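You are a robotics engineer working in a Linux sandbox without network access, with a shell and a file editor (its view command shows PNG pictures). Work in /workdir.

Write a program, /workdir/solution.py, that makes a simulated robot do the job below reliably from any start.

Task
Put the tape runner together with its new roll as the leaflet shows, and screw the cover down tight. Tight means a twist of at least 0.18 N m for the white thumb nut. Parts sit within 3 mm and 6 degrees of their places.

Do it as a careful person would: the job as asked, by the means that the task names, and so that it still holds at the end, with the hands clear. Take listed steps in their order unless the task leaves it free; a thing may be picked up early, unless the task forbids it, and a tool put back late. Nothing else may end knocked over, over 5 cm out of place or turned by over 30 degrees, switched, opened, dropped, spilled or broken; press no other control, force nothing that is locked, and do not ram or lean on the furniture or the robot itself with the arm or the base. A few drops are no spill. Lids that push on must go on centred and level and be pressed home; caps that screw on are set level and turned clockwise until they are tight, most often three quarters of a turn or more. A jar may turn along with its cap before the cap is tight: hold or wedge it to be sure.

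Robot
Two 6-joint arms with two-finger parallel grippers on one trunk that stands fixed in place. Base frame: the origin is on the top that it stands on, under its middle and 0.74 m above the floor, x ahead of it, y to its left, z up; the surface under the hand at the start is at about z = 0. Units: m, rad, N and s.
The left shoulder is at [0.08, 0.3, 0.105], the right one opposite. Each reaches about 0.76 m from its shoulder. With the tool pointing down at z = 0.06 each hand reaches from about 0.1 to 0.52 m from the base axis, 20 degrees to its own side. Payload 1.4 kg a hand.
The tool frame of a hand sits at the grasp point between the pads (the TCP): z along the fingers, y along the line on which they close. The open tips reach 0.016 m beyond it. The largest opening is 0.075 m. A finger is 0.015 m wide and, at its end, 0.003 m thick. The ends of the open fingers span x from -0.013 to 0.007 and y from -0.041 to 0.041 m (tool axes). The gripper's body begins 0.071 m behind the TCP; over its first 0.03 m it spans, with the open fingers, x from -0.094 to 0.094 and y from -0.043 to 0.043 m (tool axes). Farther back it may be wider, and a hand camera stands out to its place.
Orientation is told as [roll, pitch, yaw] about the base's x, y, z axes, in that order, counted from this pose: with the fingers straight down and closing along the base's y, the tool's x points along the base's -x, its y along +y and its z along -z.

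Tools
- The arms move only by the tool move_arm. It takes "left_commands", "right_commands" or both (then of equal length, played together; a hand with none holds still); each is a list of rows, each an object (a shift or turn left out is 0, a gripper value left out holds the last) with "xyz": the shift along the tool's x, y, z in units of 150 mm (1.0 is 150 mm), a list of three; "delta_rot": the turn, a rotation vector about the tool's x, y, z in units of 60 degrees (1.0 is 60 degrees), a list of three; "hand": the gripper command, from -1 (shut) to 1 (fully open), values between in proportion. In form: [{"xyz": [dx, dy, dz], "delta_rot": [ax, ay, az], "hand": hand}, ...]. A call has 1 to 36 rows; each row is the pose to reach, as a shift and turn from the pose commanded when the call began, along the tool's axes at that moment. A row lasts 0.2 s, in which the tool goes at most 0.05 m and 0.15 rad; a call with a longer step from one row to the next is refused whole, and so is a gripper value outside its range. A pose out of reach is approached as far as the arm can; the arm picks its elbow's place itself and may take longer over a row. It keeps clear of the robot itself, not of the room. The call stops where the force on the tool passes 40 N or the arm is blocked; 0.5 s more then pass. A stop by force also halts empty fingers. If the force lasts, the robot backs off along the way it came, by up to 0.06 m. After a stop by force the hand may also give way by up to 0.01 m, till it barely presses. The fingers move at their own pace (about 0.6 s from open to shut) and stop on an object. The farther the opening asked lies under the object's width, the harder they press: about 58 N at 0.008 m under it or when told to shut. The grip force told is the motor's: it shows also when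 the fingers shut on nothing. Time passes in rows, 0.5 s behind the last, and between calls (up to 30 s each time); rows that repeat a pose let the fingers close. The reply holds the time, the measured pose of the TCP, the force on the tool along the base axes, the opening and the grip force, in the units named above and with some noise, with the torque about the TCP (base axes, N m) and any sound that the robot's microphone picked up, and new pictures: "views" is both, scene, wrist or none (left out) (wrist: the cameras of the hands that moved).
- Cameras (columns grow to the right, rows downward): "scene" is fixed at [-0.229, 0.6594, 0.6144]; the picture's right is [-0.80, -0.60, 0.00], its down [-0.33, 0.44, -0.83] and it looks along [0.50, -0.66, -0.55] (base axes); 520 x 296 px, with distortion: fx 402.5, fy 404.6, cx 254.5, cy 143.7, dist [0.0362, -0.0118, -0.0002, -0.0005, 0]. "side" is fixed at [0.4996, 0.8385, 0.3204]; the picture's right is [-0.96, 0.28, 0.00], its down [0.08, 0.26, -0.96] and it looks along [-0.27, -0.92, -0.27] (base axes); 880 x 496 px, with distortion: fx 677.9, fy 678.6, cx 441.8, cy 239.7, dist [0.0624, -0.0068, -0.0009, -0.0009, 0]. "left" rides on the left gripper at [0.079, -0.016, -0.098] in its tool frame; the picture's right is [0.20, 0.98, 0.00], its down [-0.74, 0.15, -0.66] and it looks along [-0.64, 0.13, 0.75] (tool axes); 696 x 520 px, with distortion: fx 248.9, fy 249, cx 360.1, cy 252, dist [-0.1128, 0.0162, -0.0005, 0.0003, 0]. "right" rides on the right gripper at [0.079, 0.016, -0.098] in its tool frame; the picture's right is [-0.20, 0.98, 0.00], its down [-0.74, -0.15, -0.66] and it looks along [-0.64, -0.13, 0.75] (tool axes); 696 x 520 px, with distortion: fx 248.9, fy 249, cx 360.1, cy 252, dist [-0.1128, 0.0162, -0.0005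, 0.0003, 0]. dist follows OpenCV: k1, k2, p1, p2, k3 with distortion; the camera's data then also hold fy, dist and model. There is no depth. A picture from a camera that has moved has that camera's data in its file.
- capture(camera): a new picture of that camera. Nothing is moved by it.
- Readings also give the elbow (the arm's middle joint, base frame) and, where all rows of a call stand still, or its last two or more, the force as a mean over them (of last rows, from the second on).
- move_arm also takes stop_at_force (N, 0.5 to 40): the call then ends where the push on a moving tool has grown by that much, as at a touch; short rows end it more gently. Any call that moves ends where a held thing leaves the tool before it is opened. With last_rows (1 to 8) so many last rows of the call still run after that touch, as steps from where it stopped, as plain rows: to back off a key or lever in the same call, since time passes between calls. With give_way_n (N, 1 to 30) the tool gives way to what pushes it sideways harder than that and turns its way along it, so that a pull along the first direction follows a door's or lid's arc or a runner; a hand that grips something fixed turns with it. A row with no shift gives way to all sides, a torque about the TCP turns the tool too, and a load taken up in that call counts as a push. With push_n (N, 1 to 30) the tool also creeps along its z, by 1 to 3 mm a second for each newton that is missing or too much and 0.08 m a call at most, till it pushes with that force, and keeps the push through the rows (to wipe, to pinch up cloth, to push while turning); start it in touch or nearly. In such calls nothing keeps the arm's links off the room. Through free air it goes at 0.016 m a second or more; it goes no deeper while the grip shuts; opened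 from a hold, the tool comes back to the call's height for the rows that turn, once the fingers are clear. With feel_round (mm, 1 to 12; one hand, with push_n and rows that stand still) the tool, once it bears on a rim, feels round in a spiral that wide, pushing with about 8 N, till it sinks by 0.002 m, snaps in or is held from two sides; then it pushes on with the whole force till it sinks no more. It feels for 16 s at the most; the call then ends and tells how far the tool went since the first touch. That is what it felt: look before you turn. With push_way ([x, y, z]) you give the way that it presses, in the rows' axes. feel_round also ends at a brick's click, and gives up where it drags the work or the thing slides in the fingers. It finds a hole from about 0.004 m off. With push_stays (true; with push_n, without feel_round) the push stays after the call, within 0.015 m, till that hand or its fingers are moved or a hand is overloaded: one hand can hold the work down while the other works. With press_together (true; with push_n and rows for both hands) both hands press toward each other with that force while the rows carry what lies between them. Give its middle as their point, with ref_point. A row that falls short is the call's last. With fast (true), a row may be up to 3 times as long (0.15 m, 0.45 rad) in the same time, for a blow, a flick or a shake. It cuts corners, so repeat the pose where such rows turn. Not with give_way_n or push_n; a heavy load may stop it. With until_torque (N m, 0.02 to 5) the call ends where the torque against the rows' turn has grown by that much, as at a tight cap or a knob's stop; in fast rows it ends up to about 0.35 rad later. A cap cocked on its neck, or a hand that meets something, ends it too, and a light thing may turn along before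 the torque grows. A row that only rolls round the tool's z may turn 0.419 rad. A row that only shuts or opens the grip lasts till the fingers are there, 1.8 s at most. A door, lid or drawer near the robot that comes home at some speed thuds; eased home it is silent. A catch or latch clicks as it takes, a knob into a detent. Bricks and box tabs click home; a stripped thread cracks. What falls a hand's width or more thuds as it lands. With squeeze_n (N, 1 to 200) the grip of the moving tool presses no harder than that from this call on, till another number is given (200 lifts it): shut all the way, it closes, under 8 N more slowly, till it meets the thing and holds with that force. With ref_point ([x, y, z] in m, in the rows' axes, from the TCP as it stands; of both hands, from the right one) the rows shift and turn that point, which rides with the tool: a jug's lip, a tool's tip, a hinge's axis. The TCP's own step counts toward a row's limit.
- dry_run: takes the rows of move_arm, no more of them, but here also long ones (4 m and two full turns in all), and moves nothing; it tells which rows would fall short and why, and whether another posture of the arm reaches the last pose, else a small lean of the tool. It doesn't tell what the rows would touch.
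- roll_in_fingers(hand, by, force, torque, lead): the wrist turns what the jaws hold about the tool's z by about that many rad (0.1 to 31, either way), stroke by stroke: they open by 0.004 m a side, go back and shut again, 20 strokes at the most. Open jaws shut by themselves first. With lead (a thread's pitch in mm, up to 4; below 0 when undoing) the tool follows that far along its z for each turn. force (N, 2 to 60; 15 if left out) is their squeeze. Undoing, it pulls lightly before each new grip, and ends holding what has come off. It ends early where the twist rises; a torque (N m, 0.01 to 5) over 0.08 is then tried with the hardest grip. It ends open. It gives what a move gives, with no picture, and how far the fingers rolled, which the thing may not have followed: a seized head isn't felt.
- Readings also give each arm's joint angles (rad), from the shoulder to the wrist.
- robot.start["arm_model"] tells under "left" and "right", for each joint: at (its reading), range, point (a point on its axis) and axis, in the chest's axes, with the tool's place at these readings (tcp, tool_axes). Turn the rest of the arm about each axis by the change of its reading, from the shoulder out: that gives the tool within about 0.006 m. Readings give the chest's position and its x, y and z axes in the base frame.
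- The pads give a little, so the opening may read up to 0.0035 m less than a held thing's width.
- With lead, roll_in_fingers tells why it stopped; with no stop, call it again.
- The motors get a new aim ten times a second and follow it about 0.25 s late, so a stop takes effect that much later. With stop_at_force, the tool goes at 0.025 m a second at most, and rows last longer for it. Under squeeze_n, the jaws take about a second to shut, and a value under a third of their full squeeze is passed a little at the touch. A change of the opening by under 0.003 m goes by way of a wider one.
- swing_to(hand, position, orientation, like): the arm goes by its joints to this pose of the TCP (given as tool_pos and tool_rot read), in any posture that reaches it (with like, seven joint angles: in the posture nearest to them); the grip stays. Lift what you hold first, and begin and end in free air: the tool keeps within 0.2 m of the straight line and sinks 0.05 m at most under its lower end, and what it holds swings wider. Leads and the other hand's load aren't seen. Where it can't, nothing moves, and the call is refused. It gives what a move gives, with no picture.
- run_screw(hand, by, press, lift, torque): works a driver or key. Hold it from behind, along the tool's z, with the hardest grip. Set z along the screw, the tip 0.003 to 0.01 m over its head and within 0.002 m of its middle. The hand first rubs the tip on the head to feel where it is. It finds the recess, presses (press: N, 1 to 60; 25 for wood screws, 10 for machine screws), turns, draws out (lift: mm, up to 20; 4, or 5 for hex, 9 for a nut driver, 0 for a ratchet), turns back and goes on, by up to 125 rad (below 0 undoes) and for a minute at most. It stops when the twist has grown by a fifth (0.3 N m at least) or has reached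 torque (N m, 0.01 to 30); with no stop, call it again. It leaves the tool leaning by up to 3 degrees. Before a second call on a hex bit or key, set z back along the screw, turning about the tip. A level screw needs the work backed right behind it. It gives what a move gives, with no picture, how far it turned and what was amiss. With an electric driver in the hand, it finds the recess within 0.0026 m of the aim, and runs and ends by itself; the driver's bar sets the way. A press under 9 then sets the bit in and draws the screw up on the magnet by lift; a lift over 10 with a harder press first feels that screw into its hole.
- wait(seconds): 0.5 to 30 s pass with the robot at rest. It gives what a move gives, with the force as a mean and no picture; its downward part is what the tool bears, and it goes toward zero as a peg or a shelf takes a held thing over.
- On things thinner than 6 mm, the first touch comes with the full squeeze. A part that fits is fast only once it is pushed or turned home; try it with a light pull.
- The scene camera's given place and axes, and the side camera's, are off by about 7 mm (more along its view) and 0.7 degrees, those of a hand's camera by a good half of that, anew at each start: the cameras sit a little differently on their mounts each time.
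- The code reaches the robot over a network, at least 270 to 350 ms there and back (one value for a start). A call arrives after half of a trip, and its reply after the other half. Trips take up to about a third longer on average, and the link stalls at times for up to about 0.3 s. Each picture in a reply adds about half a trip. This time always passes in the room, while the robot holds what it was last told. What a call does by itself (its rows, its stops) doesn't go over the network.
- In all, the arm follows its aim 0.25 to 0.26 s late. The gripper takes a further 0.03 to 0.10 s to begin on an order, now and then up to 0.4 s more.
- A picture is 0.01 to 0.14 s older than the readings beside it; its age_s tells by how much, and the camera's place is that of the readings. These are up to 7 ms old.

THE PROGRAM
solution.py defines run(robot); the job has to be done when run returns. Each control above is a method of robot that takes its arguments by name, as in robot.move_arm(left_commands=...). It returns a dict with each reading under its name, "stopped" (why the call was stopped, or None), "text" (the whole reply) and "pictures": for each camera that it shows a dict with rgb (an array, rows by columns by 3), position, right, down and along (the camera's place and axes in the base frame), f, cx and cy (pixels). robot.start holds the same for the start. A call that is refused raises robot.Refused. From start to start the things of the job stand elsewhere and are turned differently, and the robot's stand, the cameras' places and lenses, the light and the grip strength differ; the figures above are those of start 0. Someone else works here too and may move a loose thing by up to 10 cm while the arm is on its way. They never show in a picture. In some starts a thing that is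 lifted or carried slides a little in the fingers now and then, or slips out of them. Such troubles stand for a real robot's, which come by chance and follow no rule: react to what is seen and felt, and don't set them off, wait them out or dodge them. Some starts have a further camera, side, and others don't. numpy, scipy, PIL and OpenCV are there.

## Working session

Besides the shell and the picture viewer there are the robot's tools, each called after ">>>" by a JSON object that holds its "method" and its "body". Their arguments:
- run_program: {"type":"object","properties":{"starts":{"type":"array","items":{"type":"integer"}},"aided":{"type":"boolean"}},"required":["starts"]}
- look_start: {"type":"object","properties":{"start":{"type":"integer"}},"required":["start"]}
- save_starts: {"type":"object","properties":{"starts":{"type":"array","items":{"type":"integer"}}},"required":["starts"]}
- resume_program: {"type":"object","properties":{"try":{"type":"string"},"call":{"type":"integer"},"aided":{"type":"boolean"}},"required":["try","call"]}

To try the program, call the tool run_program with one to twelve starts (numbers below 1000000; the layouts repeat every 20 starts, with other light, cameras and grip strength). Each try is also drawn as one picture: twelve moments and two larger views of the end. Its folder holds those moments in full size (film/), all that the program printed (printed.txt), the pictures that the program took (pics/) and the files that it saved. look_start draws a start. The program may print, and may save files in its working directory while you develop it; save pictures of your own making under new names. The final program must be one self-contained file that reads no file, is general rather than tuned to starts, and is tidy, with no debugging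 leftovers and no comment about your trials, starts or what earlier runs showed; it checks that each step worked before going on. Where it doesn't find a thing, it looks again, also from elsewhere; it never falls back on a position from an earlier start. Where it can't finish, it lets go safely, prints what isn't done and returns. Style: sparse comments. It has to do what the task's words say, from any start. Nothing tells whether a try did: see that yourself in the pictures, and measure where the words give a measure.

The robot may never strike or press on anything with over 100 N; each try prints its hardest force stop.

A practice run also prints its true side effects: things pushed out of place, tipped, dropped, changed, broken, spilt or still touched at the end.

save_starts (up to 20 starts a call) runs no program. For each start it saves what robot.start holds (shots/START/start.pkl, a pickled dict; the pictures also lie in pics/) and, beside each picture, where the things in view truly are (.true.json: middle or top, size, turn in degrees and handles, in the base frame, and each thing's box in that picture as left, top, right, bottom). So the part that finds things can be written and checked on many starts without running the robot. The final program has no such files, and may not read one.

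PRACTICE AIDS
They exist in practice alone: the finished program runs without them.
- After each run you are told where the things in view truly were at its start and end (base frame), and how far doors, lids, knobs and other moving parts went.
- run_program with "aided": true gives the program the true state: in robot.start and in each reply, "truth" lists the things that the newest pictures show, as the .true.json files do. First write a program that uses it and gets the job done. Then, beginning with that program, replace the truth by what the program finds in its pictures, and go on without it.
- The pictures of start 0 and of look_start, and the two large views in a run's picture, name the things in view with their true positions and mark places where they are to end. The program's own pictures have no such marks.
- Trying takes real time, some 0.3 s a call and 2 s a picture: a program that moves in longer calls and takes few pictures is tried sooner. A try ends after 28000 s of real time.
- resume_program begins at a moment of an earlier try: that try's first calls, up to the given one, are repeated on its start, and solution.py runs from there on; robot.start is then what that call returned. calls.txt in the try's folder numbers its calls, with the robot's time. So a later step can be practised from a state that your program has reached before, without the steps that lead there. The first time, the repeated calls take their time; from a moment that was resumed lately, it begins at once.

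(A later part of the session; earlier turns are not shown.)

```bash
cd /workdir; cat src/f_world.py
```

```text
# ---------------------------------------------------------------- the scene

BOARD = 8 * MM
CELL = 2.5 * MM
GROUND = np.stack(np.meshgrid(np.arange(0.04, 0.68, CELL), np.arange(-0.56, 0.68, CELL), indexing="ij"), -1)
LEAFLET = Solid(prism([(172, -270), (172, 270), (380, -270), (380, 270)], 0).tolist()
                + box((362, 380), (-270, 270), (265,)).tolist())
WALL = Solid(box((-500, 400), (-900, -640), (0, 500)))
COLUMNS = [Solid(prism(ring(62, (30, 0), 12), 0, 600))] + [
    Solid(prism(ring(55, (60, y), 12), 0, 150)) for y in (-300, 300)]
FIT_FLOOR = doubt(0.12 * MM, 0.15 * DEG)


def stencil(mark, yaw, slant):
    """Positive where a mark, seen at a slant, covers its mid plane, and negative round that."""
    mark = mark @ rot(UP * yaw).T
    outline = (mark[:, :2] + np.outer(mark[:, 2] - mark[:, 2].mean(), slant)) / CELL
    half = int(np.abs(outline).max()) + 6
    corners = cv2.convexHull(np.round((outline[:, ::-1] + half) * 16).astype(np.int32))
    inside = cv2.fillConvexPoly(np.zeros((2 * half + 1,) * 2, np.float32), corners, 1, shift=4)
    band = cv2.dilate(inside, cv2.getStructuringElement(cv2.MORPH_ELLIPSE, (9, 9))) - inside
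    return inside / inside.sum() - band / band.sum()


class Scene:
    """What is known of the hands and the things, kept up from the hands' pictures."""

    def __init__(self, robot):
        self.robot, self.filter = robot, Filter()
        self.board = Thing("board", project_board(), self.filter)
        self.hands = [Hand(robot, side, self.board) for side in ("left", "right")]
        self.things = [Thing(name, shape, self.filter) for name, shape in (
            ("cover", runner_cover()), ("case", runner_case()),
            ("large wheel", wheel(32, 12, blue)), ("small wheel", wheel(18, 8, yellow)),
            ("tape roll", tape_roll()), ("spool", tube(15, 8.6, 15, red, leaving(red), 10)),
            ("guide roller", tube(7, 3.6, 20, green, green_edge, 14)),
            ("nose roller", tube(9, 3.6, 20, black, dark_edge, 14)), ("thumb nut", thumb_nut()))]
        self.cover, self.case, self.nut = self.things[0], self.things[1], self.things[-1]

    def fixtures(self):
        return [(self.board.pose, LEAFLET), (self.board.pose, WALL)] + [(np.eye(4), column) for column in COLUMNS]

    def overhang(self, X):
        """How far points lie outside the board's outline."""
        return (np.abs(apply(inv(self.board.pose), X)[..., :2]) - self.board.shape.mark[0, :2]).max(-1)

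    def blockers(self, hand, but=None, pose=None):
        pose = hand.pose if pose is None else pose
        solids = [(T, solid, 1.2 * MM) for T, solid in hand.solids(pose)]
        for other in self.hands:
            if other is not hand:
                solids += [(T, solid, 8 * MM) for T, solid in other.solids() + [(other.pose, CAMERA)]]
        for thing in self.things:
            if thing.known and thing is not but:
                inside = thing is self.case and but is not self.board
                T = pose @ thing.local if thing is hand.load else thing.pose
                solids += [(T, solid, 0.7 * MM) for solid in thing.shape.solids[2 * inside:]]
        if but is self.cover and self.case.known and norm(but.middle - self.case.middle) < 0.15:
            solids += [(T, solid, -1.5 * MM) for T, solid in self.case.solids()[:2]]
        if but is not None and but is not self.board and but.known and self.overhang(but.middle) > 0:
            solids += [(T, solid, 0) for T, solid in self.board.solids()]
        back = inv(pose @ hand.mount)
        return [(back @ T, solid, margin) for T, solid, margin in solids]

    def fit(self, hand, view, thing, T, covariance):
        blockers = self.blockers(hand, thing)
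        return Fit(view, inv(hand.pose @ hand.mount) @ T, covariance + FIT_FLOOR,
                   lambda T: trace_shape(view, T, thing.shape, blockers), thing.shape.noise)

    def relation(self, hand, thing):
        return thing.jacobian() - carry(inv(hand.pose) @ thing.pose) @ hand.jacobian()

    def measure(self, hand, view, thing, slack=0.0):
        return self.fit(hand, view, thing, thing.pose, self.filter.project(self.relation(hand, thing)) + slack)

    def accept(self, hand, thing, fit):
        self.filter.fuse(self.relation(hand, thing), fit.info, fit.pull, FIT_FLOOR)
        if thing.parent is None and not thing.resting:
            self.rest(thing)

    def rest(self, thing):
        """Takes in that a thing stands or lies flat, where nothing speaks against it."""
        T, J, shape = thing.pose, thing.jacobian(), thing.shape
        R, lying = T[:3, :3], shape.reversible and abs(T[2, 2]) < 0.5
        lean = np.r_[R[:2] @ J[3:]]
        error = rotvec(between(R[:, 2], UP))[:2]
        if lying:
            across = unit(cross(R[:, 2], UP))
            lean, error = (across @ R @ J[3:])[None], np.array([-np.arcsin(R[2, 2])])
        over = self.overhang(apply(T, shape.corners))
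        most = 2.5 * np.sqrt(np.trace(self.filter.project(lean))) + norm(error)
        if over.min() < 5 * MM and over.max() > -5 * MM and most > 0.4 * BOARD / shape.radius:
            return
        height = (shape.radius if lying else shape.middle[2]) - thing.middle[2]
        rise = (R[2] @ carry(shift(*shape.middle))[:3] @ J)[None]
        floors = [0.0] * int(over.max() > -5 * MM) + [BOARD] * int(over.min() < 5 * MM)
        if len(floors) == 2 and self.filter.project(rise)[0, 0] > (1.5 * MM) ** 2:
            return
        floor = min(floors, key=lambda z: abs(z + height))
        thing.resting = self.filter.assume(np.vstack([lean, rise]), np.r_[error, floor + height],
                                           np.r_[np.full(len(error), 0.15 * DEG), 0.2 * MM], 16)

    def ground_colours(self, hand, view, height):
        """The picture laid out on a level plane, and where it shows that plane."""
        X = np.dstack([GROUND, np.full(GROUND.shape[:2], height)])
        seen = apply(inv(hand.pose @ hand.mount), X)
        shown = view.shows(seen) & (norm(seen, axis=2) < 0.5)
        shown[shown] = ~hidden(seen[shown], self.blockers(hand)[:6])
        if self.board.known:
            local = apply(inv(self.board.pose), X)
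            shown &= (local[..., 0] < 0.19) | (np.abs(local[..., 1]) > 0.27)
        return view.colours(view.pixels(seen)), shown

    def candidates(self, hand, view, thing):
        """Poses at which a picture has the thing's mark."""
        shape, eye = thing.shape, (hand.pose @ hand.mount)[:3, 3]
        height = shape.mark[:, 2].mean() + BOARD / 2
        colours, shown = self.ground_colours(hand, view, height)
        tint = ((shape.tint(colours) - 0.5 * (not shape.round)) * shown).astype(np.float32)
        if shape.round:
            scores = cv2.filter2D(tint, -1, stencil(shape.mark, 0, (0, 0))) * shown
        else:
            scores = cv2.blur(tint, (25, 25))
        for other in self.things:
            if other.known and other is not thing and other.shape.round == shape.round and other.parent is None:
                scores[norm(GROUND - other.middle[:2], axis=2) < max(other.shape.radius * 0.7, 0.015)] = 0
        found = []
        while len(found) < 4 and scores.max() > 0.08:
            place = GROUND[np.unravel_index(scores.argmax(), scores.shape)]
            near = norm(GROUND - place, axis=2) < 1.5 * shape.radius
            scores[near] = 0
            if shape.round:
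                found.append(shift(*place, BOARD / 2))
                continue
            slant, matches = (place - eye[:2]) / (eye[2] - height), []
            for yaw in np.arange(36) * 10 * DEG:
                match = cv2.filter2D(tint, -1, stencil(shape.mark, yaw, slant)) * near
                place = GROUND[np.unravel_index(match.argmax(), match.shape)]
                matches.append((match.max(), yaw, frame(rot(UP * yaw), np.r_[place, BOARD / 2])))
            best = max(matches, key=first)
            flipped = max((m for m in matches if np.cos(m[1] - best[1]) < 0), key=first)
            found += [best[2], flipped[2]]
        return found

    def postures(self, hand, view, thing, T, thorough):
        """The best fit of a thing near T: upright, leaning or lying."""
        shape, best = thing.shape, None
        leans = [(0, 0)]
        if shape.reversible and shape.radius < 0.02:
            leans += [(90, a) for a in range(0, 180, 30)]
        if shape.round:
            leans += [(lean, a + 30 * k) for k, lean in enumerate((22, 45)) for a in range(0, 360, 60)]
        middle = shift(*shape.middle)
        covariance = doubt(6 * MM, [0.15, 0.15, 0.02] if shape.round else [0.06, 0.06, 0.08], inv(middle))
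        for lean, azimuth in leans:
            guess = T @ middle @ frame(rot(UP * azimuth * DEG) @ rot([lean * DEG, 0, 0])) @ inv(middle)
            fit = self.fit(hand, view, thing, guess, covariance)
            fit.merit = fit.score * fit.quality * (1 - 0.004 * fit.surprise) * (1 - 0.05 * (0 < lean < 90))
            fit.merit *= fit.groups / shape.groups
            if best is None or fit.merit > best.merit:
                best = fit
            if best.quality < 0.15 or best.quality > 0.85 and not thorough:
                break
        return best

    def detect(self, hand, view, thing, places=None, thorough=False):
        """Seeks a thing afresh in a picture."""
        places = self.candidates(hand, view, thing) if places is None else places
        fits = [self.postures(hand, view, thing, T, thorough) for T in places]
        fits = [f for f in fits if f.quality > 0.65 and f.merit > 0.35 and f.share > 0.45 and f.surprise < 30
                and f.groups == thing.shape.groups]
        if not fits:
            return False
        best = max(fits, key=lambda fit: fit.merit)
        T = hand.pose @ hand.mount @ best.T
        if thing.shape.reversible and T[:3, 2] @ (UP + 0.3 * thing.pose[:3, 2]) < 0:
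            T = T @ frame(rot([np.pi, 0, 0]), 2 * thing.shape.middle)
        if thing.shape.round:
            T[:3, :3] = between(thing.pose[:3, 2], T[:3, 2]) @ thing.pose[:3, :3]
        thing.put(None, T, spread(10 * MM, [0.2, 0.2, 0.02] if thing.shape.round else 0.1))
        fit = self.fit(hand, view, thing, T, doubt(0.3 * MM, 0.01))
        if fit.count:
            self.accept(hand, thing, fit)
        return True

    def track(self, hand, view, thing, wanted):
        """Measures a known thing in a picture. Returns whether the picture shows it."""
        fit = self.measure(hand, view, thing)
        if fit.count < 15 or fit.share < (0.03 if thing is self.board else 0.2 if wanted else 0.5):
            return False
        good = fit.quality > (0.45 if thing.parent in self.hands else 0.6) and fit.surprise < 25
        if thing is not self.board and not (good and fit.quality > 0.8 and fit.surprise < 12):
            slack = doubt(4 * MM, [0.12, 0.12, 0] if thing.shape.round else 0.06, shift(*-thing.shape.middle))
            if thing.parent in self.hands:
                slack = doubt([4 * MM, 0, 4 * MM], [0, 0.12, 0], shift(*-PINCH) @ thing.local)
            loose = self.measure(hand, view, thing, slack)
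            if loose.quality > max(0.6, fit.quality + 0.1 * good) and (wanted or loose.share > 0.8):
                thing.loosen(slack)
                fit, good = loose, True
        if good:
            self.accept(hand, thing, fit)
        elif thing is not self.board and thing.parent is None and fit.share > 0.75:
            if wanted or fit.quality < 0.25:
                good = self.detect(hand, view, thing)
                thing.known = good or fit.quality > 0.25
        return good

    def study(self, hand, view, wanted=(), seek=False):
        """Takes in a picture and returns the things that it shows."""
        seen = set()
        self.track(hand, view, self.board, False)
        for thing in sorted(self.things, key=lambda thing: thing in wanted):
            if thing.known:
                shown = self.track(hand, view, thing, thing in wanted)
            else:
                shown = (seek or thing in wanted) and self.detect(hand, view, thing)
            if shown:
                seen.add(thing)
        return seen

    def picture(self, hand):
        return View(self.robot.capture(camera=hand.side)["pictures"][hand.side])

    def look(self, hand, *wanted):
        """Takes a picture and tells whether it shows all the wanted things."""
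        return self.study(hand, self.picture(hand), wanted) >= set(wanted)

    def find_board(self, shots):
        votes = np.zeros(GROUND.shape[:2], np.float32)
        for hand, reply, view in shots:
            hand.read(reply)
            colours, shown = self.ground_colours(hand, view, BOARD)
            votes += (wood(colours) - 0.4) * shown
        size = tuple(int(2 * half / CELL) for half in self.board.shape.mark[0, 1::-1])
        scores = cv2.blur(np.clip(votes, -0.4, 0.6), size, borderType=cv2.BORDER_CONSTANT)
        place = GROUND[np.unravel_index(scores.argmax(), scores.shape)]
        self.board.put(None, shift(*place), spread([0.012, 0.012, 1e-5], [1e-5, 1e-5, 2 * DEG]))
        self.board.resting = True
        return scores.max() > 0.15
```

```bash
cd /workdir; cat src/h_skills.py src/i_job.py; cat dev/x6.py; cat dev/x7.py
```

```text
# ---------------------------------------------------------------- handling

LOOKOUTS = [(0.38, 0.27, 0, -5), (0.25, 0.42, 25, -5), (0.29, 0.1, -45, -5), (0.2, 0.29, -10, 0)]


def distance(a, b):
    """How far apart two poses are, with a turn counted at an arm of 70 mm."""
    move = untwist(inv(a) @ b)
    return max(norm(move[:3]), 0.07 * norm(move[3:]))


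class Handler(Planner):
    def other(self, hand):
        return self.hands[hand is self.hands[0]]

    def move(self, hand, poses, opening=None, **options):
        if not hand.follow(poses, opening, **options):
            raise Setback(f"the {hand.side} hand was stopped: {hand.stopped}")
        if hand.load and hand.opening < hand.load.shape.width - 4.5 * MM:
            raise Setback(f"the {hand.load.name} has slipped out")

    def glide(self, hand, goal, step=0.012, **options):
        self.move(hand, straight(hand.pose, goal, step), **options)

    def drive(self, hand, goal, opening=None):
        way = self.route(hand, goal, opening)
        if way is None:
            raise Setback(f"no clear way for the {hand.side} hand")
        self.move(hand, way, opening)

    def park(self, hand):
        if distance(hand.pose, hand.lookout(*PARK)) > 0.02:
            self.drive(hand, hand.lookout(*PARK))

    def travel(self, hand, goal, opening=None):
        self.park(self.other(hand))
        self.drive(hand, goal, opening)

    def survey(self):
        """Finds the board and the things, from high enough to touch nothing."""
        shots = []
        for hand in self.hands:
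            start = View(self.robot.start["pictures"][hand.side])
            hand.calibrate(start)
            for pose in ((0.29, 0.1, -45, -5), PARK):
                self.move(hand, hand.arc(hand.pose, hand.lookout(*pose)), rest=2)
                shots.append((hand, hand.reply, self.picture(hand)))
            shots.insert(-1, (hand, self.robot.start, start))
        self.find_board(shots)
        for hand, reply, view in shots:
            hand.read(reply)
            self.study(hand, view, seek=True)

    def examine(self, hand, thing, view=None):
        """Looks at a loose thing closely, with an open mind on how it leans."""
        view = view or self.picture(hand)
        seen = thing in self.study(hand, view, [thing])
        if seen and thing.shape.round and not thing.resting:
            self.detect(hand, view, thing, [shift(*thing.middle - thing.shape.middle)], thorough=True)
        return seen

    def locate(self, thing, view_anew=False):
        """Looks for a thing where it was last, and then all over the table."""
        tried = []
        while thing.local[:3, 3].any() and len(tried) < 3 and (view_anew or not thing.known):
            hand, pose, way = self.viewpoint(thing, tried)
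            if hand is None:
                break
            tried.append(way)
            self.travel(hand, pose)
            view_anew = not self.examine(hand, thing)
        thing.known &= not view_anew
        for pose, hand in product(LOOKOUTS, self.hands):
            if not thing.known and not hand.load:
                self.travel(hand, hand.lookout(*pose), OPEN)
                self.study(hand, self.picture(hand), seek=True)
        if not thing.known:
            raise Setback(f"the {thing.name} is not to be found")

    def approach(self, thing, plan):
        """Brings a hand over a thing by a plan, made anew if the thing lies otherwise than thought."""
        for _ in range(4):
            self.locate(thing)
            _, hand, G, target = plan()
            if hand is None:
                return None
            expected = thing.pose
            self.travel(hand, expected @ G @ shift(z=-HOVER), gape(thing.shape))
            if not self.examine(hand, thing):
                self.locate(thing, view_anew=True)
            elif distance(expected @ G, thing.pose @ G) < 8 * MM:
                return hand, G, target
        raise Setback(f"the {thing.name} is not where it seemed")

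    def pick(self, hand, thing, G):
        for back in (0.018, 0):
            self.glide(hand, thing.pose @ G @ shift(z=-back))
            expected = thing.pose
            if not self.look(hand, thing) or distance(expected @ G, thing.pose @ G) > 6 * MM:
                raise Setback(f"the {thing.name} is not between the fingers")
        hand.settle(thing.pose @ G, 1.2 * MM, 2)
        hand.grip(0)
        if abs(hand.opening - thing.shape.width + MM) > 3.5 * MM:
            raise Setback(f"the {thing.name} is not gripped squarely")
        self.hold(hand, thing)

    def hold(self, hand, thing):
        """Takes in that the pads have centred and squared what they hold."""
        thing.attach(hand)
        hand.load = thing
        thing.loosen(doubt([0.6 * MM, 3 * MM, 0.4 * MM], [0.06, 0.015, 0.06], shift(*-PINCH) @ thing.local))
        across, grip = thing.local[1, :3], thing.shape.grip
        axes = np.eye(3)[::2] if thing is self.cover else [UP]
        J = np.array([np.r_[across, cross(grip, across)]] + [np.r_[0, 0, 0, cross(a, across)] for a in axes])
        error = -np.r_[apply(thing.local, grip)[1], np.dot(axes, across)]
        self.filter.assume(J @ self.filter.select(thing.slots), error, np.r_[0.25 * MM, [0.01] * len(axes)])

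    def holding(self, hand, T):
        """The hand's pose at which its load is at T."""
        return T @ inv(hand.load.local)

    def release(self, hand, parent=None):
        thing = hand.load
        thing.attach(parent)
        hand.load = None
        hand.grip(min(thing.shape.width + 0.01, OPEN))

    def withdraw(self, hand, length=HOVER):
        for part in (1, 0.75, 0.5, 0.25):
            if hand.reaches(hand.pose @ shift(z=-length * part)):
                return self.glide(hand, hand.pose @ shift(z=-length * part))

    def put_down(self, hand, thing, T):
        self.travel(hand, self.holding(hand, lifted(T, 0.014)))
        self.look(hand, thing)
        self.glide(hand, self.holding(hand, lifted(T, -0.5 * MM)), 0.004, rest=2)
        self.release(hand)
        thing.loosen(doubt(2 * MM, 0.04))
        self.withdraw(hand)
        if not self.examine(hand, thing):
            self.locate(thing, view_anew=True)


# ---------------------------------------------------------------- the job

# In the leaflet's order: the pin that a part goes on, the height of its seat, and
# the heights of its foot at which it meets something that guides it (mm).
SEATS = {"small wheel": ("drive", 5.2, [26.4]), "large wheel": ("post", 5.2, [48.5]),
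         "spool": ("drive", 9.2, [30.2]), "tape roll": ("post", 9.2, [48.5, 30.2]),
         "guide roller": ("guide", 4.6, [26.4]), "nose roller": ("nose", 4.6, [26.4]),
         "cover": ("post", PLATE, [20.5, 9]), "thumb nut": ("post", PLATE + 31, [48.5])}


class Assembler(Handler):
    def __init__(self, robot):
        super().__init__(robot)
        self.parts = [next(t for t in self.things if t.name == name) for name in SEATS]

    def seat(self, thing):
        pin, height, _ = SEATS[thing.name]
        return shift(*np.array([*PINS[pin][:2], height]) * MM)

    def mouths(self, thing):
        """How far over its seat a part meets its guides."""
        return (np.array(SEATS[thing.name][2]) - SEATS[thing.name][1]) * MM

    def misfit(self, thing):
        """Where a part is, seen from its seat, leaving out the spin of a round one."""
        T = inv(self.case.pose @ self.seat(thing)) @ thing.pose
        return frame(between(UP, T[:3, 2]), T[:3, 3]) if thing.shape.round else T

    def over_seat(self, hand, thing, height):
        return self.holding(hand, self.case.pose @ self.seat(thing) @ shift(z=height)
                            @ inv(self.misfit(thing)) @ inv(self.case.pose @ self.seat(thing)) @ thing.pose)

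    def sight(self, hand, thing):
        """Measures a held part against what it goes on. Under the cover only the board shows."""
        base = [] if thing is self.cover else [self.cover if thing is self.nut else self.case]
        if not self.look(hand, thing, *base):
            raise Setback(f"the {thing.name} and the case are not both in sight")

    def line_up(self, hand, thing, height):
        for tries in range(4):
            self.sight(hand, thing)
            error = untwist(shift(z=-height) @ self.misfit(thing))
            if norm(error[:2]) < (0.8 + 0.15 * tries) * MM and error[2] < 4 * MM and norm(error[3:]) < 1.5 * DEG:
                return
            self.glide(hand, self.over_seat(hand, thing, height), 0.004, rest=2)

    def lower(self, hand, thing, height):
        self.glide(hand, self.over_seat(hand, thing, height), 0.002, rest=2)
        return self.misfit(thing)[2, 3] < height + 3 * MM

    def thread(self, hand, thing):
        for mouth in self.mouths(thing):
            self.line_up(hand, thing, mouth + 3 * MM)
            if not self.lower(hand, thing, max(mouth - 7 * MM, 0)):
                raise Setback(f"the {thing.name} does not go on")
        self.sight(hand, thing)
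        self.lower(hand, thing, 0)

    def rise(self, thing):
        return max(self.mouths(thing)[0] + 0.008, 0.033 * (thing is self.cover))

    def fetch(self, thing):
        plan = self.approach(thing, lambda: self.transfer(
            thing, [(0, self.case.pose @ self.seat(thing))], self.rise(thing)))
        if plan is None:
            raise Setback(f"no way to bring the {thing.name} to its seat")
        self.pick(plan[0], thing, plan[1])

    def present(self, hand, thing):
        """Brings a held part over its seat. The cover stops beside it first, to see the case."""
        self.locate(self.case)
        _, target = self.placing(hand, thing, inv(thing.local), self.case.pose @ self.seat(thing),
                                 self.rise(thing), self.obstacles(hand, others=False))
        if target is None:
            raise Setback(f"the {thing.name} cannot reach its seat")
        goal = self.holding(hand, lifted(target, self.rise(thing)))
        if thing is self.cover:
            asides = [shift(*offset, 0.018) @ goal for offset in ring(0.075, sides=12)]
            self.travel(hand, max(filter(hand.reaches, asides), key=lambda T: self.share(hand, self.case, T)))
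            if not self.look(hand, thing, self.case):
                raise Setback("the cover and the case are not both in sight")
            goal = self.over_seat(hand, thing, self.rise(thing))
        self.travel(hand, goal)

    def fit_part(self, thing):
        if thing.parent not in self.hands:
            self.fetch(thing)
        hand = thing.parent
        self.present(hand, thing)
        self.thread(hand, thing)
        self.release(hand, self.case)
        thing.loosen(doubt([0.7 * MM, 0.7 * MM, 3 * MM], [0.03, 0.03, 0.01]))
        self.withdraw(hand)
        self.look(hand, thing, self.case)
def run(robot):
    sc=resumed(robot,'011_start0',154)
    for h in sc.hands: print(' ',h.headroom(h.q),h.headroom(h.joints(h.lookout(*PARK))[0]))
    sc.fit_part(sc.cover)
    sc.fetch(sc.nut);h=sc.nut.parent
    sc.present(h,sc.nut);sc.line_up(h,sc.nut,sc.mouths(sc.nut)[0]+3*MM)
    REC.states[('at',REC.n)]=_dump(sc)
def run(robot):
    import re
    sc=resumed(robot,'012_start0',154)
    L,R=sc.hands
    for h in sc.hands: h.read(robot._r.start);h.aim=h.reading
    L.follow(L.arc(L.pose,frame(tool_axes(15*DEG),(.2,.34,.14))))
    rng=np.random.default_rng(0);out=[]
    row=lambda T:(lambda s:{"xyz":(s[:3]/.15).tolist(),"delta_rot":(s[3:]/(60*DEG)).tolist()})(untwist(inv(L.aim)@T))
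    while len(out)<90:
        Rr=tool_axes(rng.uniform(-130,20)*DEG,rng.uniform(-50,0)*DEG);b=R.reading[:3,3]*[1,1,0]+[rng.uniform(-.06,.06),0,rng.uniform(.02,.12)]
        az=rng.uniform(50,130)*DEG;a=b+.26*np.array([np.cos(az),np.sin(az),0]);A,B=frame(Rr,a),frame(Rr,b)
        if min(L.arm.inverse(T)[1] for T in (A,frame(Rr,(a+b)/2),frame(Rr,.2*a+.8*b)))<.1: continue
        r=robot._r.dry_run(left_commands=[row(A),row(B)]);out.append((A,B,r['text']))
    _pickle.dump((out,R.reading,R.opening),open('probe.pkl','wb'))
    for o in out[:8]: print(' ',o[2])
```

```bash
cd /workdir; cat dev/rec.py dev/lib.py dev/ed.py; ls runs; ls runs/015_start0; tail -30 runs/015_start0/printed.txt
```

```text
# ---- dev recorder
import pickle as _pickle, traceback as _tb, time as _time, sys as _sys
np.set_printoptions(precision=1,suppress=True,linewidth=200)
def _dump(sc):
    names={id(x):x.name for x in sc.things+[sc.board]};names.update({id(h):h.side for h in sc.hands});names[id(None)]=None
    return dict(cov=sc.filter.covariance.astype(np.float64).copy(),
        hands=[dict(offsets=h.offsets,play=h.play,base=h.base,q=h.q,aim=h.aim,mount=h.mount,load=names[id(h.load)],reply={k:v for k,v in h.reply.items() if k not in('pictures','truth','text')}) for h in sc.hands],
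        things=[dict(parent=names[id(t.parent)],local=t.local,known=t.known,resting=t.resting) for t in sc.things+[sc.board]],
        extra={k:v for k,v in vars(sc).items() if isinstance(v,(bool,int,float,np.ndarray))})
def _restore(sc,d):
    by={x.name:x for x in sc.things+[sc.board]};by.update({h.side:h for h in sc.hands});by[None]=None
    for h,s in zip(sc.hands,d['hands']):
        h.read(s['reply']);h.offsets,h.play,h.base,h.q,h.mount,h.load=s['offsets'],s['play'],s['base'],s['q'],s['mount'],by[s['load']];h.nudge(np.zeros(18));h.aim=s.get('aim',h.reading)
    for t,s in zip(sc.things+[sc.board],d['things']):
        t.parent,t.local,t.known,t.resting=by[s['parent']],s['local'],s['known'],s['resting']
    sc.filter.covariance=d['cov'].copy();vars(sc).update(d['extra'])
class _Rec:
    def __init__(s, robot):
        s._r=robot; s.start=robot.start; s.Refused=robot.Refused; s.log=[('start',{},s._strip(robot.start))]; s.n=0; s.states={}; s.sc=None
    def _strip(s, r):
        r=dict(r)
        if r.get('pictures'):
            r['pictures']={k:{**p,'rgb':cv2.imencode('.jpg',p['rgb'][...,::-1],[cv2.IMWRITE_JPEG_QUALITY,98,cv2.IMWRITE_JPEG_SAMPLING_FACTOR,cv2.IMWRITE_JPEG_SAMPLING_FACTOR_444])[1].tobytes(),'bgr':1} for k,p in r['pictures'].items() if k in('left','right')}
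        return r
    def __getattr__(s, name):
        if name.startswith('_'): raise AttributeError(name)
        f=getattr(s._r,name)
        def call(**kw):
            r=f(**kw); s.n+=1; s.log.append((name,kw,s._strip(r)))
            if name=='capture' and s.sc: s.states[s.n]=_dump(s.sc)
            if name!='move_arm' and name!='capture': print('   ',s.n,name,kw,r['text'][:300].replace('\n',' '))
            return r
        return call
def _fmt(a):
    if isinstance(a,Thing): return a.name
    if isinstance(a,Hand): return a.side
    if isinstance(a,float): return '%.4f'%a
    if isinstance(a,np.ndarray) and a.shape==(4,4): return str((a[:3,3]*1000).round())
    if isinstance(a,(bool,int,str)) or a is None: return str(a)
    if isinstance(a,tuple): return '('+','.join(map(_fmt,a))+')'
    return '.'
def _trace(cls,name,state=False):
    if not hasattr(cls,name): return
    f=getattr(cls,name)
    def g(self,*a,**k):
        REC.sc=self
        if state: REC.states[('at',REC.n)]=_dump(self)
        print(f'#{REC.n} {name}',*map(_fmt,a));return f(self,*a,**k)
    setattr(cls,name,g)
def _install():
    for n in 'survey approach pick put_down release line_up hold set_case clear_away relay recover unblock'.split(): _trace(Assembler,n)
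    for n in 'fit_part present tighten step'.split(): _trace(Assembler,n,True)
    follow,accept,track,detect,transfer,grip=Hand.follow,Scene.accept,Scene.track,Scene.detect,Planner.transfer,Hand.grip
    def _follow(h,poses,*a,**k):
        r=follow(h,poses,*a,**k);e=poses[-1][:3,3]-h.pose[:3,3]
        m=''
        if h.load and h.load.name in SEATS and norm(REC.sc.misfit(h.load)[:2,3])<.02: x=untwist(REC.sc.misfit(h.load));m=f'misfit {x[:3]*1000} {x[3:]/DEG}'
        print(f'   {REC.n} mv {h.side[0]} n{len(poses)} at {(h.pose[:3,3]*1000).round()} short {e*1000} {rotvec(poses[-1][:3,:3]@h.pose[:3,:3].T)/DEG} F{h.force} w{h.opening*1000:.1f} {h.stopped or ""} {m}');return r
    def _grip(h,*a,**k):
        grip(h,*a,**k);print(f'   {REC.n} grip {a} -> {h.opening*1000:.1f} F{h.force} {h.stopped or ""}')
    def _accept(s,h,t,fit):
        s._last=fit;accept(s,h,t,fit)
    def _track(s,h,v,t,wanted):
        b=inv(h.pose)@t.pose;s._last=None;r=track(s,h,v,t,wanted)
        if wanted:
            f=s._last or s.measure(h,v,t);a=inv(h.pose)@t.pose;m=''
            if t.name in SEATS and s.case.known and norm(s.misfit(t)[:2,3])<.02: x=untwist(s.misfit(t));m=f'misfit {x[:3]*1000} {x[3:]/DEG}'
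            print(f'   {REC.n} see {t.name} {r} q{f.quality:.2f} sc{f.score:.2f} sh{f.share:.2f} su{f.surprise:.0f} d{(a[:3,3]-b[:3,3])*1000} {rotvec(a[:3,:3]@b[:3,:3].T)/DEG} tilt{tilt(t.pose)/DEG:.1f}{"r"*t.resting} {m}')
        return r
    def _detect(s,h,v,t,*a,**k):
        r=detect(s,h,v,t,*a,**k)
        if r: print(f'   {REC.n} detect {t.name} {(t.middle*1000).round()} tilt{tilt(t.pose)/DEG:.1f}{"r"*t.resting}')
        return r
    def _transfer(s,t,*a,**k):
        t0=_time.process_time();r=transfer(s,t,*a,**k)
        if r[1]:
            P,Q=t.pose@r[2],r[3]@r[2]
            print(f'   plan {t.name} cost{r[0]:.1f} {r[1].side} pitch {np.arcsin(P[2,0])/DEG:.0f}->{np.arcsin(Q[2,0])/DEG:.0f} yaw {heading(-P[:2,0])/DEG:.0f}->{heading(-Q[:2,0])/DEG:.0f} to {_fmt(r[3])} {_time.process_time()-t0:.1f}s')
        else: print('   plan',t.name,'none')
        return r
    Hand.follow,Scene.accept,Scene.track,Scene.detect,Planner.transfer,Hand.grip=_follow,_accept,_track,_detect,_transfer,_grip
def _pic(p):
    if not isinstance(p['rgb'],bytes): return p
    im=cv2.imdecode(np.frombuffer(p['rgb'],np.uint8),1);return {**p,'rgb':im[...,::-1].copy() if p.get('bgr') else im}
def resumed(robot,folder,call):
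    log=_pickle.load(open(f'/workdir/runs/{folder}/log.pkl','rb'));states=_pickle.load(open(f'/workdir/runs/{folder}/states.pkl','rb'))
    now=robot.start;st=dict(log[0][2]);st['pictures']={k:_pic(p) for k,p in st['pictures'].items()}
    robot.start=st;robot.log=log[:1]+[None]*call;robot.n=call
    sc=Assembler(robot)
    for h in sc.hands: h.lens=View(st['pictures'][h.side])
    _restore(sc,states[('at',call)] if ('at',call) in states else states[call]);robot.sc=sc
    return sc
class _Tee:
    def __init__(s): s.lines=[]
    def write(s,x): s.lines.append(x)
    def flush(s): pass
_run=run
def run(robot):
    global REC
    REC=rec=_Rec(robot); t=_time.process_time();_install();out=_sys.stdout;_sys.stdout=tee=_Tee()
    try: _run(rec)
    except Exception: _tb.print_exc(file=_sys.stdout)
    _sys.stdout=out;text=''.join(tee.lines);open('trace.txt','w').write(text)
    print('\n'.join(l[:160] for l in text.split('\n') if l and l[0] not in '# ')[-900:])
    print('calls',rec.n,'pics',sum(1 for l in rec.log if l and l[0]=='capture'),'cpu',round(_time.process_time()-t))
    _pickle.dump(rec.log,open('log.pkl','wb'));_pickle.dump(rec.states,open('states.pkl','wb'))
import glob,pickle,os
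for _f in sorted(glob.glob('/workdir/src/[a-y]_*.py')): exec(compile(open(_f).read(),_f,'exec'))
def load(run,start=None):
    return pickle.load(open(glob.glob(f'/workdir/runs/{run:03d}_start{"*" if start is None else start}/log.pkl')[0],'rb'))
def save(im,n='/tmp/a.png'): cv2.imwrite(n,np.ascontiguousarray(np.clip(im,0,255).astype(np.uint8)[...,::-1]))
def zoom(a,s): return cv2.resize(a,None,fx=s,fy=s,interpolation=cv2.INTER_CUBIC)
def tile(ims,n):
    h=max(i.shape[0] for i in ims);w=max(i.shape[1] for i in ims)
    ims=[np.pad(i,((0,h-i.shape[0]),(0,w-i.shape[1]),(0,0))) for i in ims]
    while len(ims)%n: ims.append(ims[0]*0)
    return np.vstack([np.hstack(ims[i:i+n]) for i in range(0,len(ims),n)])
def crop(v,traces,size=300,label='',pad=8,raw=False):
    p=np.vstack([t.uv for t in traces]);c=(p.min(0)+p.max(0))/2;r=(p.max(0)-p.min(0)).max()/2+pad;s=size/2/r
    M=np.array([[-s,0,size/2+s*c[0]],[0,-s,size/2+s*c[1]]])
    im=np.clip(cv2.warpAffine(v.image,M,(size,size),flags=cv2.INTER_CUBIC),0,255).astype(np.uint8)
    for t in [] if raw else traces:
        off,w=v.find_edges(t.uv,t.normal,1.5,t.rule)
        for u,o,ww in zip(t.uv,off,w):
            cv2.circle(im,tuple(((M@np.r_[u,1])*16).astype(int)),16,((0,255,0) if t.telling else (0,255,255)) if ww>0 and abs(o)<.6 else (255,0,0),-1,cv2.LINE_AA,4)
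    cv2.putText(im,label,(2,12),0,.42,(0,0,0),3);cv2.putText(im,label,(2,12),0,.42,(255,255,255));return im
def pic(p):
    if not isinstance(p['rgb'],bytes): return p
    im=cv2.imdecode(np.frombuffer(p['rgb'],np.uint8),1);return {**p,'rgb':im[...,::-1].copy() if p.get('bgr') else im}
class Stub:
    def __init__(s,start): s.start=start
NAMES={'cover':'runner cover','case':'runner case','large wheel':'large','small wheel':'small','tape roll':'new tape','spool':'red','guide roller':'green','nose roller':'black','thumb nut':'nut','board':'board'}
def tru(truth,name):
    t=[x for x in truth if NAMES[name] in x['name']];return t[0] if t else None
def overlay(sc,hand,view,things=None,s=1):
    im=np.clip(zoom(view.image,s),0,255).astype(np.uint8)
    for t in things or [sc.board]+sc.things:
        if not t.known: continue
        for tr in trace_shape(view,inv(hand.pose@hand.mount)@t.pose,t.shape,sc.blockers(hand,t))[0]:
            off,w=view.find_edges(tr.uv,tr.normal,1.5,tr.rule)
            for u,o,ww in zip(tr.uv,off,w):
                cv2.circle(im,tuple((((u+.5)*s-.5)*16).astype(int)),12,((0,255,0) if tr.telling else (0,255,255)) if ww>0 and abs(o)<.8 else (255,0,0),-1,cv2.LINE_AA,4)
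    return np.ascontiguousarray(im[::-1,::-1])
_rec=open('/workdir/dev/rec.py').read()
exec(_rec[:_rec.index('class _Rec')])
class Run:
    def __init__(s,run,start=None):
        s.dir=os.path.dirname(glob.glob(f'/workdir/runs/{run:03d}_start{"*" if start is None else start}/log.pkl')[0])
        s.log=pickle.load(open(s.dir+'/log.pkl','rb'));s.states=pickle.load(open(s.dir+'/states.pkl','rb'))
        st=s.log[0][2];s.sc=Assembler(Stub(st))
        for h in s.sc.hands: h.lens=View(pic(st['pictures'][h.side]))
    def at(s,n):
        "state just before picture n is studied"
        _restore(s.sc,s.states[n]);side=s.log[n][1]['camera']
        return s.sc,s.sc.hands[side=='right'],View(pic(s.log[n][2]['pictures'][side]))
    def thing(s,name): return next(t for t in s.sc.things+[s.sc.board] if t.name.startswith(name))
    def show(s,n,name,size=400,pad=25,raw=False):
        sc,h,v=s.at(n);t=s.thing(name);f=sc.measure(h,v,t)
        tr=trace_shape(v,f.T,t.shape,sc.blockers(h,t))[0]
        if not tr: tr=trace_shape(v,f.T,t.shape,[])[0]
        return crop(v,tr,size,f'{n} q{f.quality:.2f} sc{f.score:.2f} sh{f.share:.2f} n{f.count}',pad,raw)
restore=_restore
def edit(f,*pairs):
    s=open('/workdir/src/'+f).read()
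    for a,b in zip(pairs[::2],pairs[1::2]):
        assert a in s,(f,a)
        s=s.replace(a,b)
    open('/workdir/src/'+f,'w').write(s)
def between(f,a,b,new):
    s=open('/workdir/src/'+f).read();i=s.index(a);j=s.index(b,i) if b else len(s)
    open('/workdir/src/'+f,'w').write(s[:i]+new+s[j:])
002_start0
003_start0
004_start0
005_start1
005_start10
005_start18
005_start9
006_start18
007_start20
007_start21
007_start24
007_start26
007_start27
007_start28
007_start29
007_start31
007_start33
007_start34
007_start35
007_start36
008_start0
009_start0
010_start0
011_start0
012_start0
013_start0
014_start0
015_start0
calls.txt
film
film.png
log.pkl
pics
printed.txt
solution.py
states.pkl
trace.txt

calls 187 pics 14 cpu 6
```

```bash
cd /workdir; tail -40 runs/015_start0/trace.txt; ls runs/015_start0/pics | tail -4; tail -5 runs/015_start0/calls.txt; cat shots/0/pics/*scene*.true.json | head -c 3000
```

```text
   161 mv r n1 at [278.  64.  82.] short [0.6 0.6 1.9] [-0.1 -0.2 -0.1] F[-0.9  0.2 -2.1] w13.0  misfit [-0.5  0.6 17.6] [ 0.2 -0.1  0.1]
   162 see cover True q0.95 sc0.66 sh0.63 su0 d[-0.  -0.   0.1] [ 0.1 -0.1 -0. ] tilt0.2 misfit [-0.7  0.8 17.4] [ 0.2 -0.1  0.1]
   163 mv r n4 at [278.  65.  74.] short [ 0.7 -0.2 -0.2] [-0.1  0.  -0.2] F[-0.9 -2.  -1.3] w13.0  misfit [0.3 0.4 9.6] [-0.  -0.1  0.2]
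#163 line_up right cover 0.0081
   164 see cover True q0.93 sc0.62 sh0.63 su0 d[-0. -0.  0.] [ 0.1 -0.  -0. ] tilt0.2 misfit [0.2 0.  9.7] [-0.2 -0.2  0.2]
   165 mv r n5 at [279.  64.  66.] short [ 0.1  0.6 -1.8] [ 0.1  0.  -0. ] F[ 0.1 -0.4 -0.7] w13.0  misfit [-0.7  0.   1.9] [-0.   0.1  0. ]
   166 see cover True q0.94 sc0.60 sh0.63 su0 d[-0. -0.  0.] [ 0.1 -0.   0. ] tilt0.1 misfit [-0.7  0.2  2. ] [-0.1  0.1  0.1]
   167 mv r n2 at [279.  64.  66.] short [ 0.   0.8 -1.7] [-0.1  0.1  0.1] F[0.9 3.3 4.2] w13.0  misfit [-0.7 -0.   1.7] [-0.1 -0.1 -0.1]
#167 release right case
   168 grip (0.024,) -> 24.0 F[0.6 1.6 0.4] 
   169 mv r n4 at [278.  62. 106.] short [ 0.3 -0.5 -0.5] [-0.4  0.2  0.1] F[-1.4 -3.6 -1.9] w24.0  
   170 see cover True q0.98 sc0.68 sh0.76 su0 d[ 0.  -0.3  0.3] [ 0.7  0.4 -0. ] tilt0.9 misfit [-0.8 -0.3  1.5] [-0.9  0.3 -0.1]
   170 see case False q0.89 sc0.38 sh0.00 su3 d[0. 0. 0.] [0. 0. 0.] tilt0.1r 
#170 approach thumb nut .
   171 mv r n14 at [273. -93.  48.] short [ 0.2  1.4 -1.4] [ 0.1 -0.1 -0.2] F[ 0.8 -0.7  0.9] w24.0  
   172 detect thumb nut [229. -91.  13.] tilt9.2
   172 detect thumb nut [229. -91.  13.] tilt9.1
   plan thumb nut cost1.3 left pitch 9->0 yaw -159->-24 to [279.   4.  43.] 1.0s
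   173 mv r n12 at [ 222. -339.  140.] short [-1.7 -1.4 -0.2] [0.1 0.5 0.5] F[ 1.7 -1.5  1.4] w24.0  
   174 mv l n27 at [222. -91.  67.] short [ 1.1 -2.  -0.3] [ 0.1 -0.3 -0.2] F[-0.2 -0.9  1.5] w43.4  
   175 see thumb nut True q0.85 sc0.64 sh1.00 su14 d[-2.1 -1.7 -2. ] [ 0.1 -9.   0.1] tilt0.1r 
   plan thumb nut cost1.0 right pitch -0->0 yaw 54->-7 to [278.   4.  43.] 1.3s
   176 mv l n26 at [220. 340. 140.] short [-0.5  0.2  0.3] [-0.3 -0.1  0.6] F[-1.6  0.1 -1.6] w43.4  
   177 mv r n12 at [224. -92.  69.] short [ 1.7 -0.3 -1. ] [-0.1  0.2  0.5] F[ 0.3 -0.2  0.1] w44.1  
   178 see thumb nut True q0.88 sc0.64 sh1.00 su1 d[0.3 0.  0.2] [0. 0. 0.] tilt0.1r 
#178 pick right thumb nut [-1. -2. 20.]
   179 mv r n2 at [225. -93.  47.] short [ 1.1  0.3 -0.4] [0.1 0.1 0.3] F[-0.9 -0.3  0.9] w44.1  
   180 see thumb nut True q0.95 sc0.52 sh1.00 su1 d[ 0.2 -0.2  0.1] [-0.  0. -0.] tilt0.1r 
   181 mv r n2 at [226. -93.  28.] short [-0.2  0.7  0.2] [0.2 0.2 0.2] F[-1.  -1.6 -0.8] w44.1  
   182 see thumb nut True q0.96 sc0.47 sh1.00 su0 d[ 0.2 -0.1  0.1] [0. 0. 0.] tilt0.1r 
   183 grip (0,) -> 26.2 F[-1.6 -1.2 -0.1] 
#183 hold right thumb nut
#183 present right thumb nut
   184 mv r n17 at [275.   4.  86.] short [ 1.   0.4 -0.6] [ 0.3 -0.1 -0.3] F[-0.5 -0.5 -0.4] w26.2  misfit [-0.5  1.1 22.2] [0.1 0.3 0. ]
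#184 line_up right thumb nut 0.0166
   185 see cover True q0.99 sc0.75 sh0.58 su2 d[ 0.5  0.2 -0.1] [-0.1  1.1  0. ] tilt0.3 misfit [-0.5  0.1  1.6] [ 0.2  0.2 -0.1]
   185 see thumb nut True q0.87 sc0.48 sh0.60 su0 d[-0.  -0.1 -0.3] [ 0.  -0.   0.1] tilt0.4 misfit [-0.7  0.9 22.1] [0.  0.3 0. ]
   186 mv r n2 at [275.   5.  81.] short [ 1.2 -0.1 -0.8] [ 0.2 -0.  -0.1] F[ 0.2 -0.2  1.4] w26.2  misfit [-0.   1.2 17.4] [0.  0.2 0. ]
   187 see cover True q1.00 sc0.76 sh0.61 su2 d[0.3 0.5 0.1] [-0.1  0.1 -0.1] tilt0.4 misfit [-0.5  0.2  1.5] [ 0.3  0.2 -0.1]
   187 see thumb nut True q0.93 sc0.52 sh0.60 su0 d[ 0.1 -0.   0. ] [-0.   0.1  0. ] tilt0.2 misfit [-0.2  0.7 17.4] [0.1 0.2 0. ]
225_right.json
225_right.png
227_right.json
227_right.png
183 329.7 s move_arm
184 334.2 s move_arm
185 334.5 s capture
186 336.5 s move_arm
187 336.8 s capture
{"time_s": 0.0, "things": [{"name": "tape runner case", "centre": [0.28, 0.048, 0.033], "size": [0.175, 0.088, 0.049], "yaw": -90.0, "tilt": 0, "foot_top_z": [0.008, 0.057], "box": [231, 146, 273, 185]}, {"name": "large drive wheel", "centre": [0.424, 0.046, 0.021], "size": [0.064, 0.064, 0.025], "yaw": -133.0, "tilt": 0, "foot_top_z": [0.008, 0.033]}, {"name": "small drive wheel", "centre": [0.459, 0.333, 0.021], "size": [0.036, 0.036, 0.025], "yaw": -79.0, "tilt": 0, "foot_top_z": [0.008, 0.033], "box": [89, 191, 108, 207]}, {"name": "new tape roll", "centre": [0.21, 0.296, 0.016], "size": [0.054, 0.054, 0.015], "yaw": 146.0, "tilt": 0, "foot_top_z": [0.008, 0.023], "box": [176, 230, 206, 257]}, {"name": "red winding spool", "centre": [0.384, 0.203, 0.016], "size": [0.03, 0.03, 0.015], "yaw": -56.0, "tilt": 0, "foot_top_z": [0.008, 0.023], "box": [160, 176, 174, 190]}, {"name": "black nose roller", "centre": [0.195, -0.03, 0.018],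 "size": [0.018, 0.018, 0.02], "yaw": 76.0, "tilt": 0, "foot_top_z": [0.008, 0.028], "box": [288, 160, 295, 171]}, {"name": "green guide roller", "centre": [0.16, -0.185, 0.01], "size": [0.014, 0.014, 0.02], "yaw": -94.0, "tilt": 0, "foot_top_z": [0.0, 0.02], "box": [332, 141, 337, 151]}, {"name": "tape runner cover", "centre": [0.366, -0.196, 0.031], "size": [0.175, 0.088, 0.045], "yaw": -122.0, "tilt": 0, "foot_top_z": [0.008, 0.053], "box": [246, 103, 303, 128]}, {"name": "white thumb nut", "centre": [0.229, -0.09, 0.015], "size": [0.028, 0.028, 0.014], "yaw": 99.0, "tilt": 0, "foot_top_z": [0.008, 0.022], "box": [288, 146, 299, 155]}, {"name": "runner project board", "centre": [0.32, 0.04, 0.004], "size": [0.6, 0.29, 0.008], "yaw": -90.0, "tilt": 0, "foot_top_z": [0.0, 0.008], "box": [99, 104, 343, 271]}, {"name": "leaflet", "centre": [0.586, 0.045, 0.133], "size": [0.42, 0.193, 0.265], "yaw": -90.0, "tilt": 0, "foot_top_z": [0.0, 0.265], "box": [68, 17, 235, 181]}]}
```

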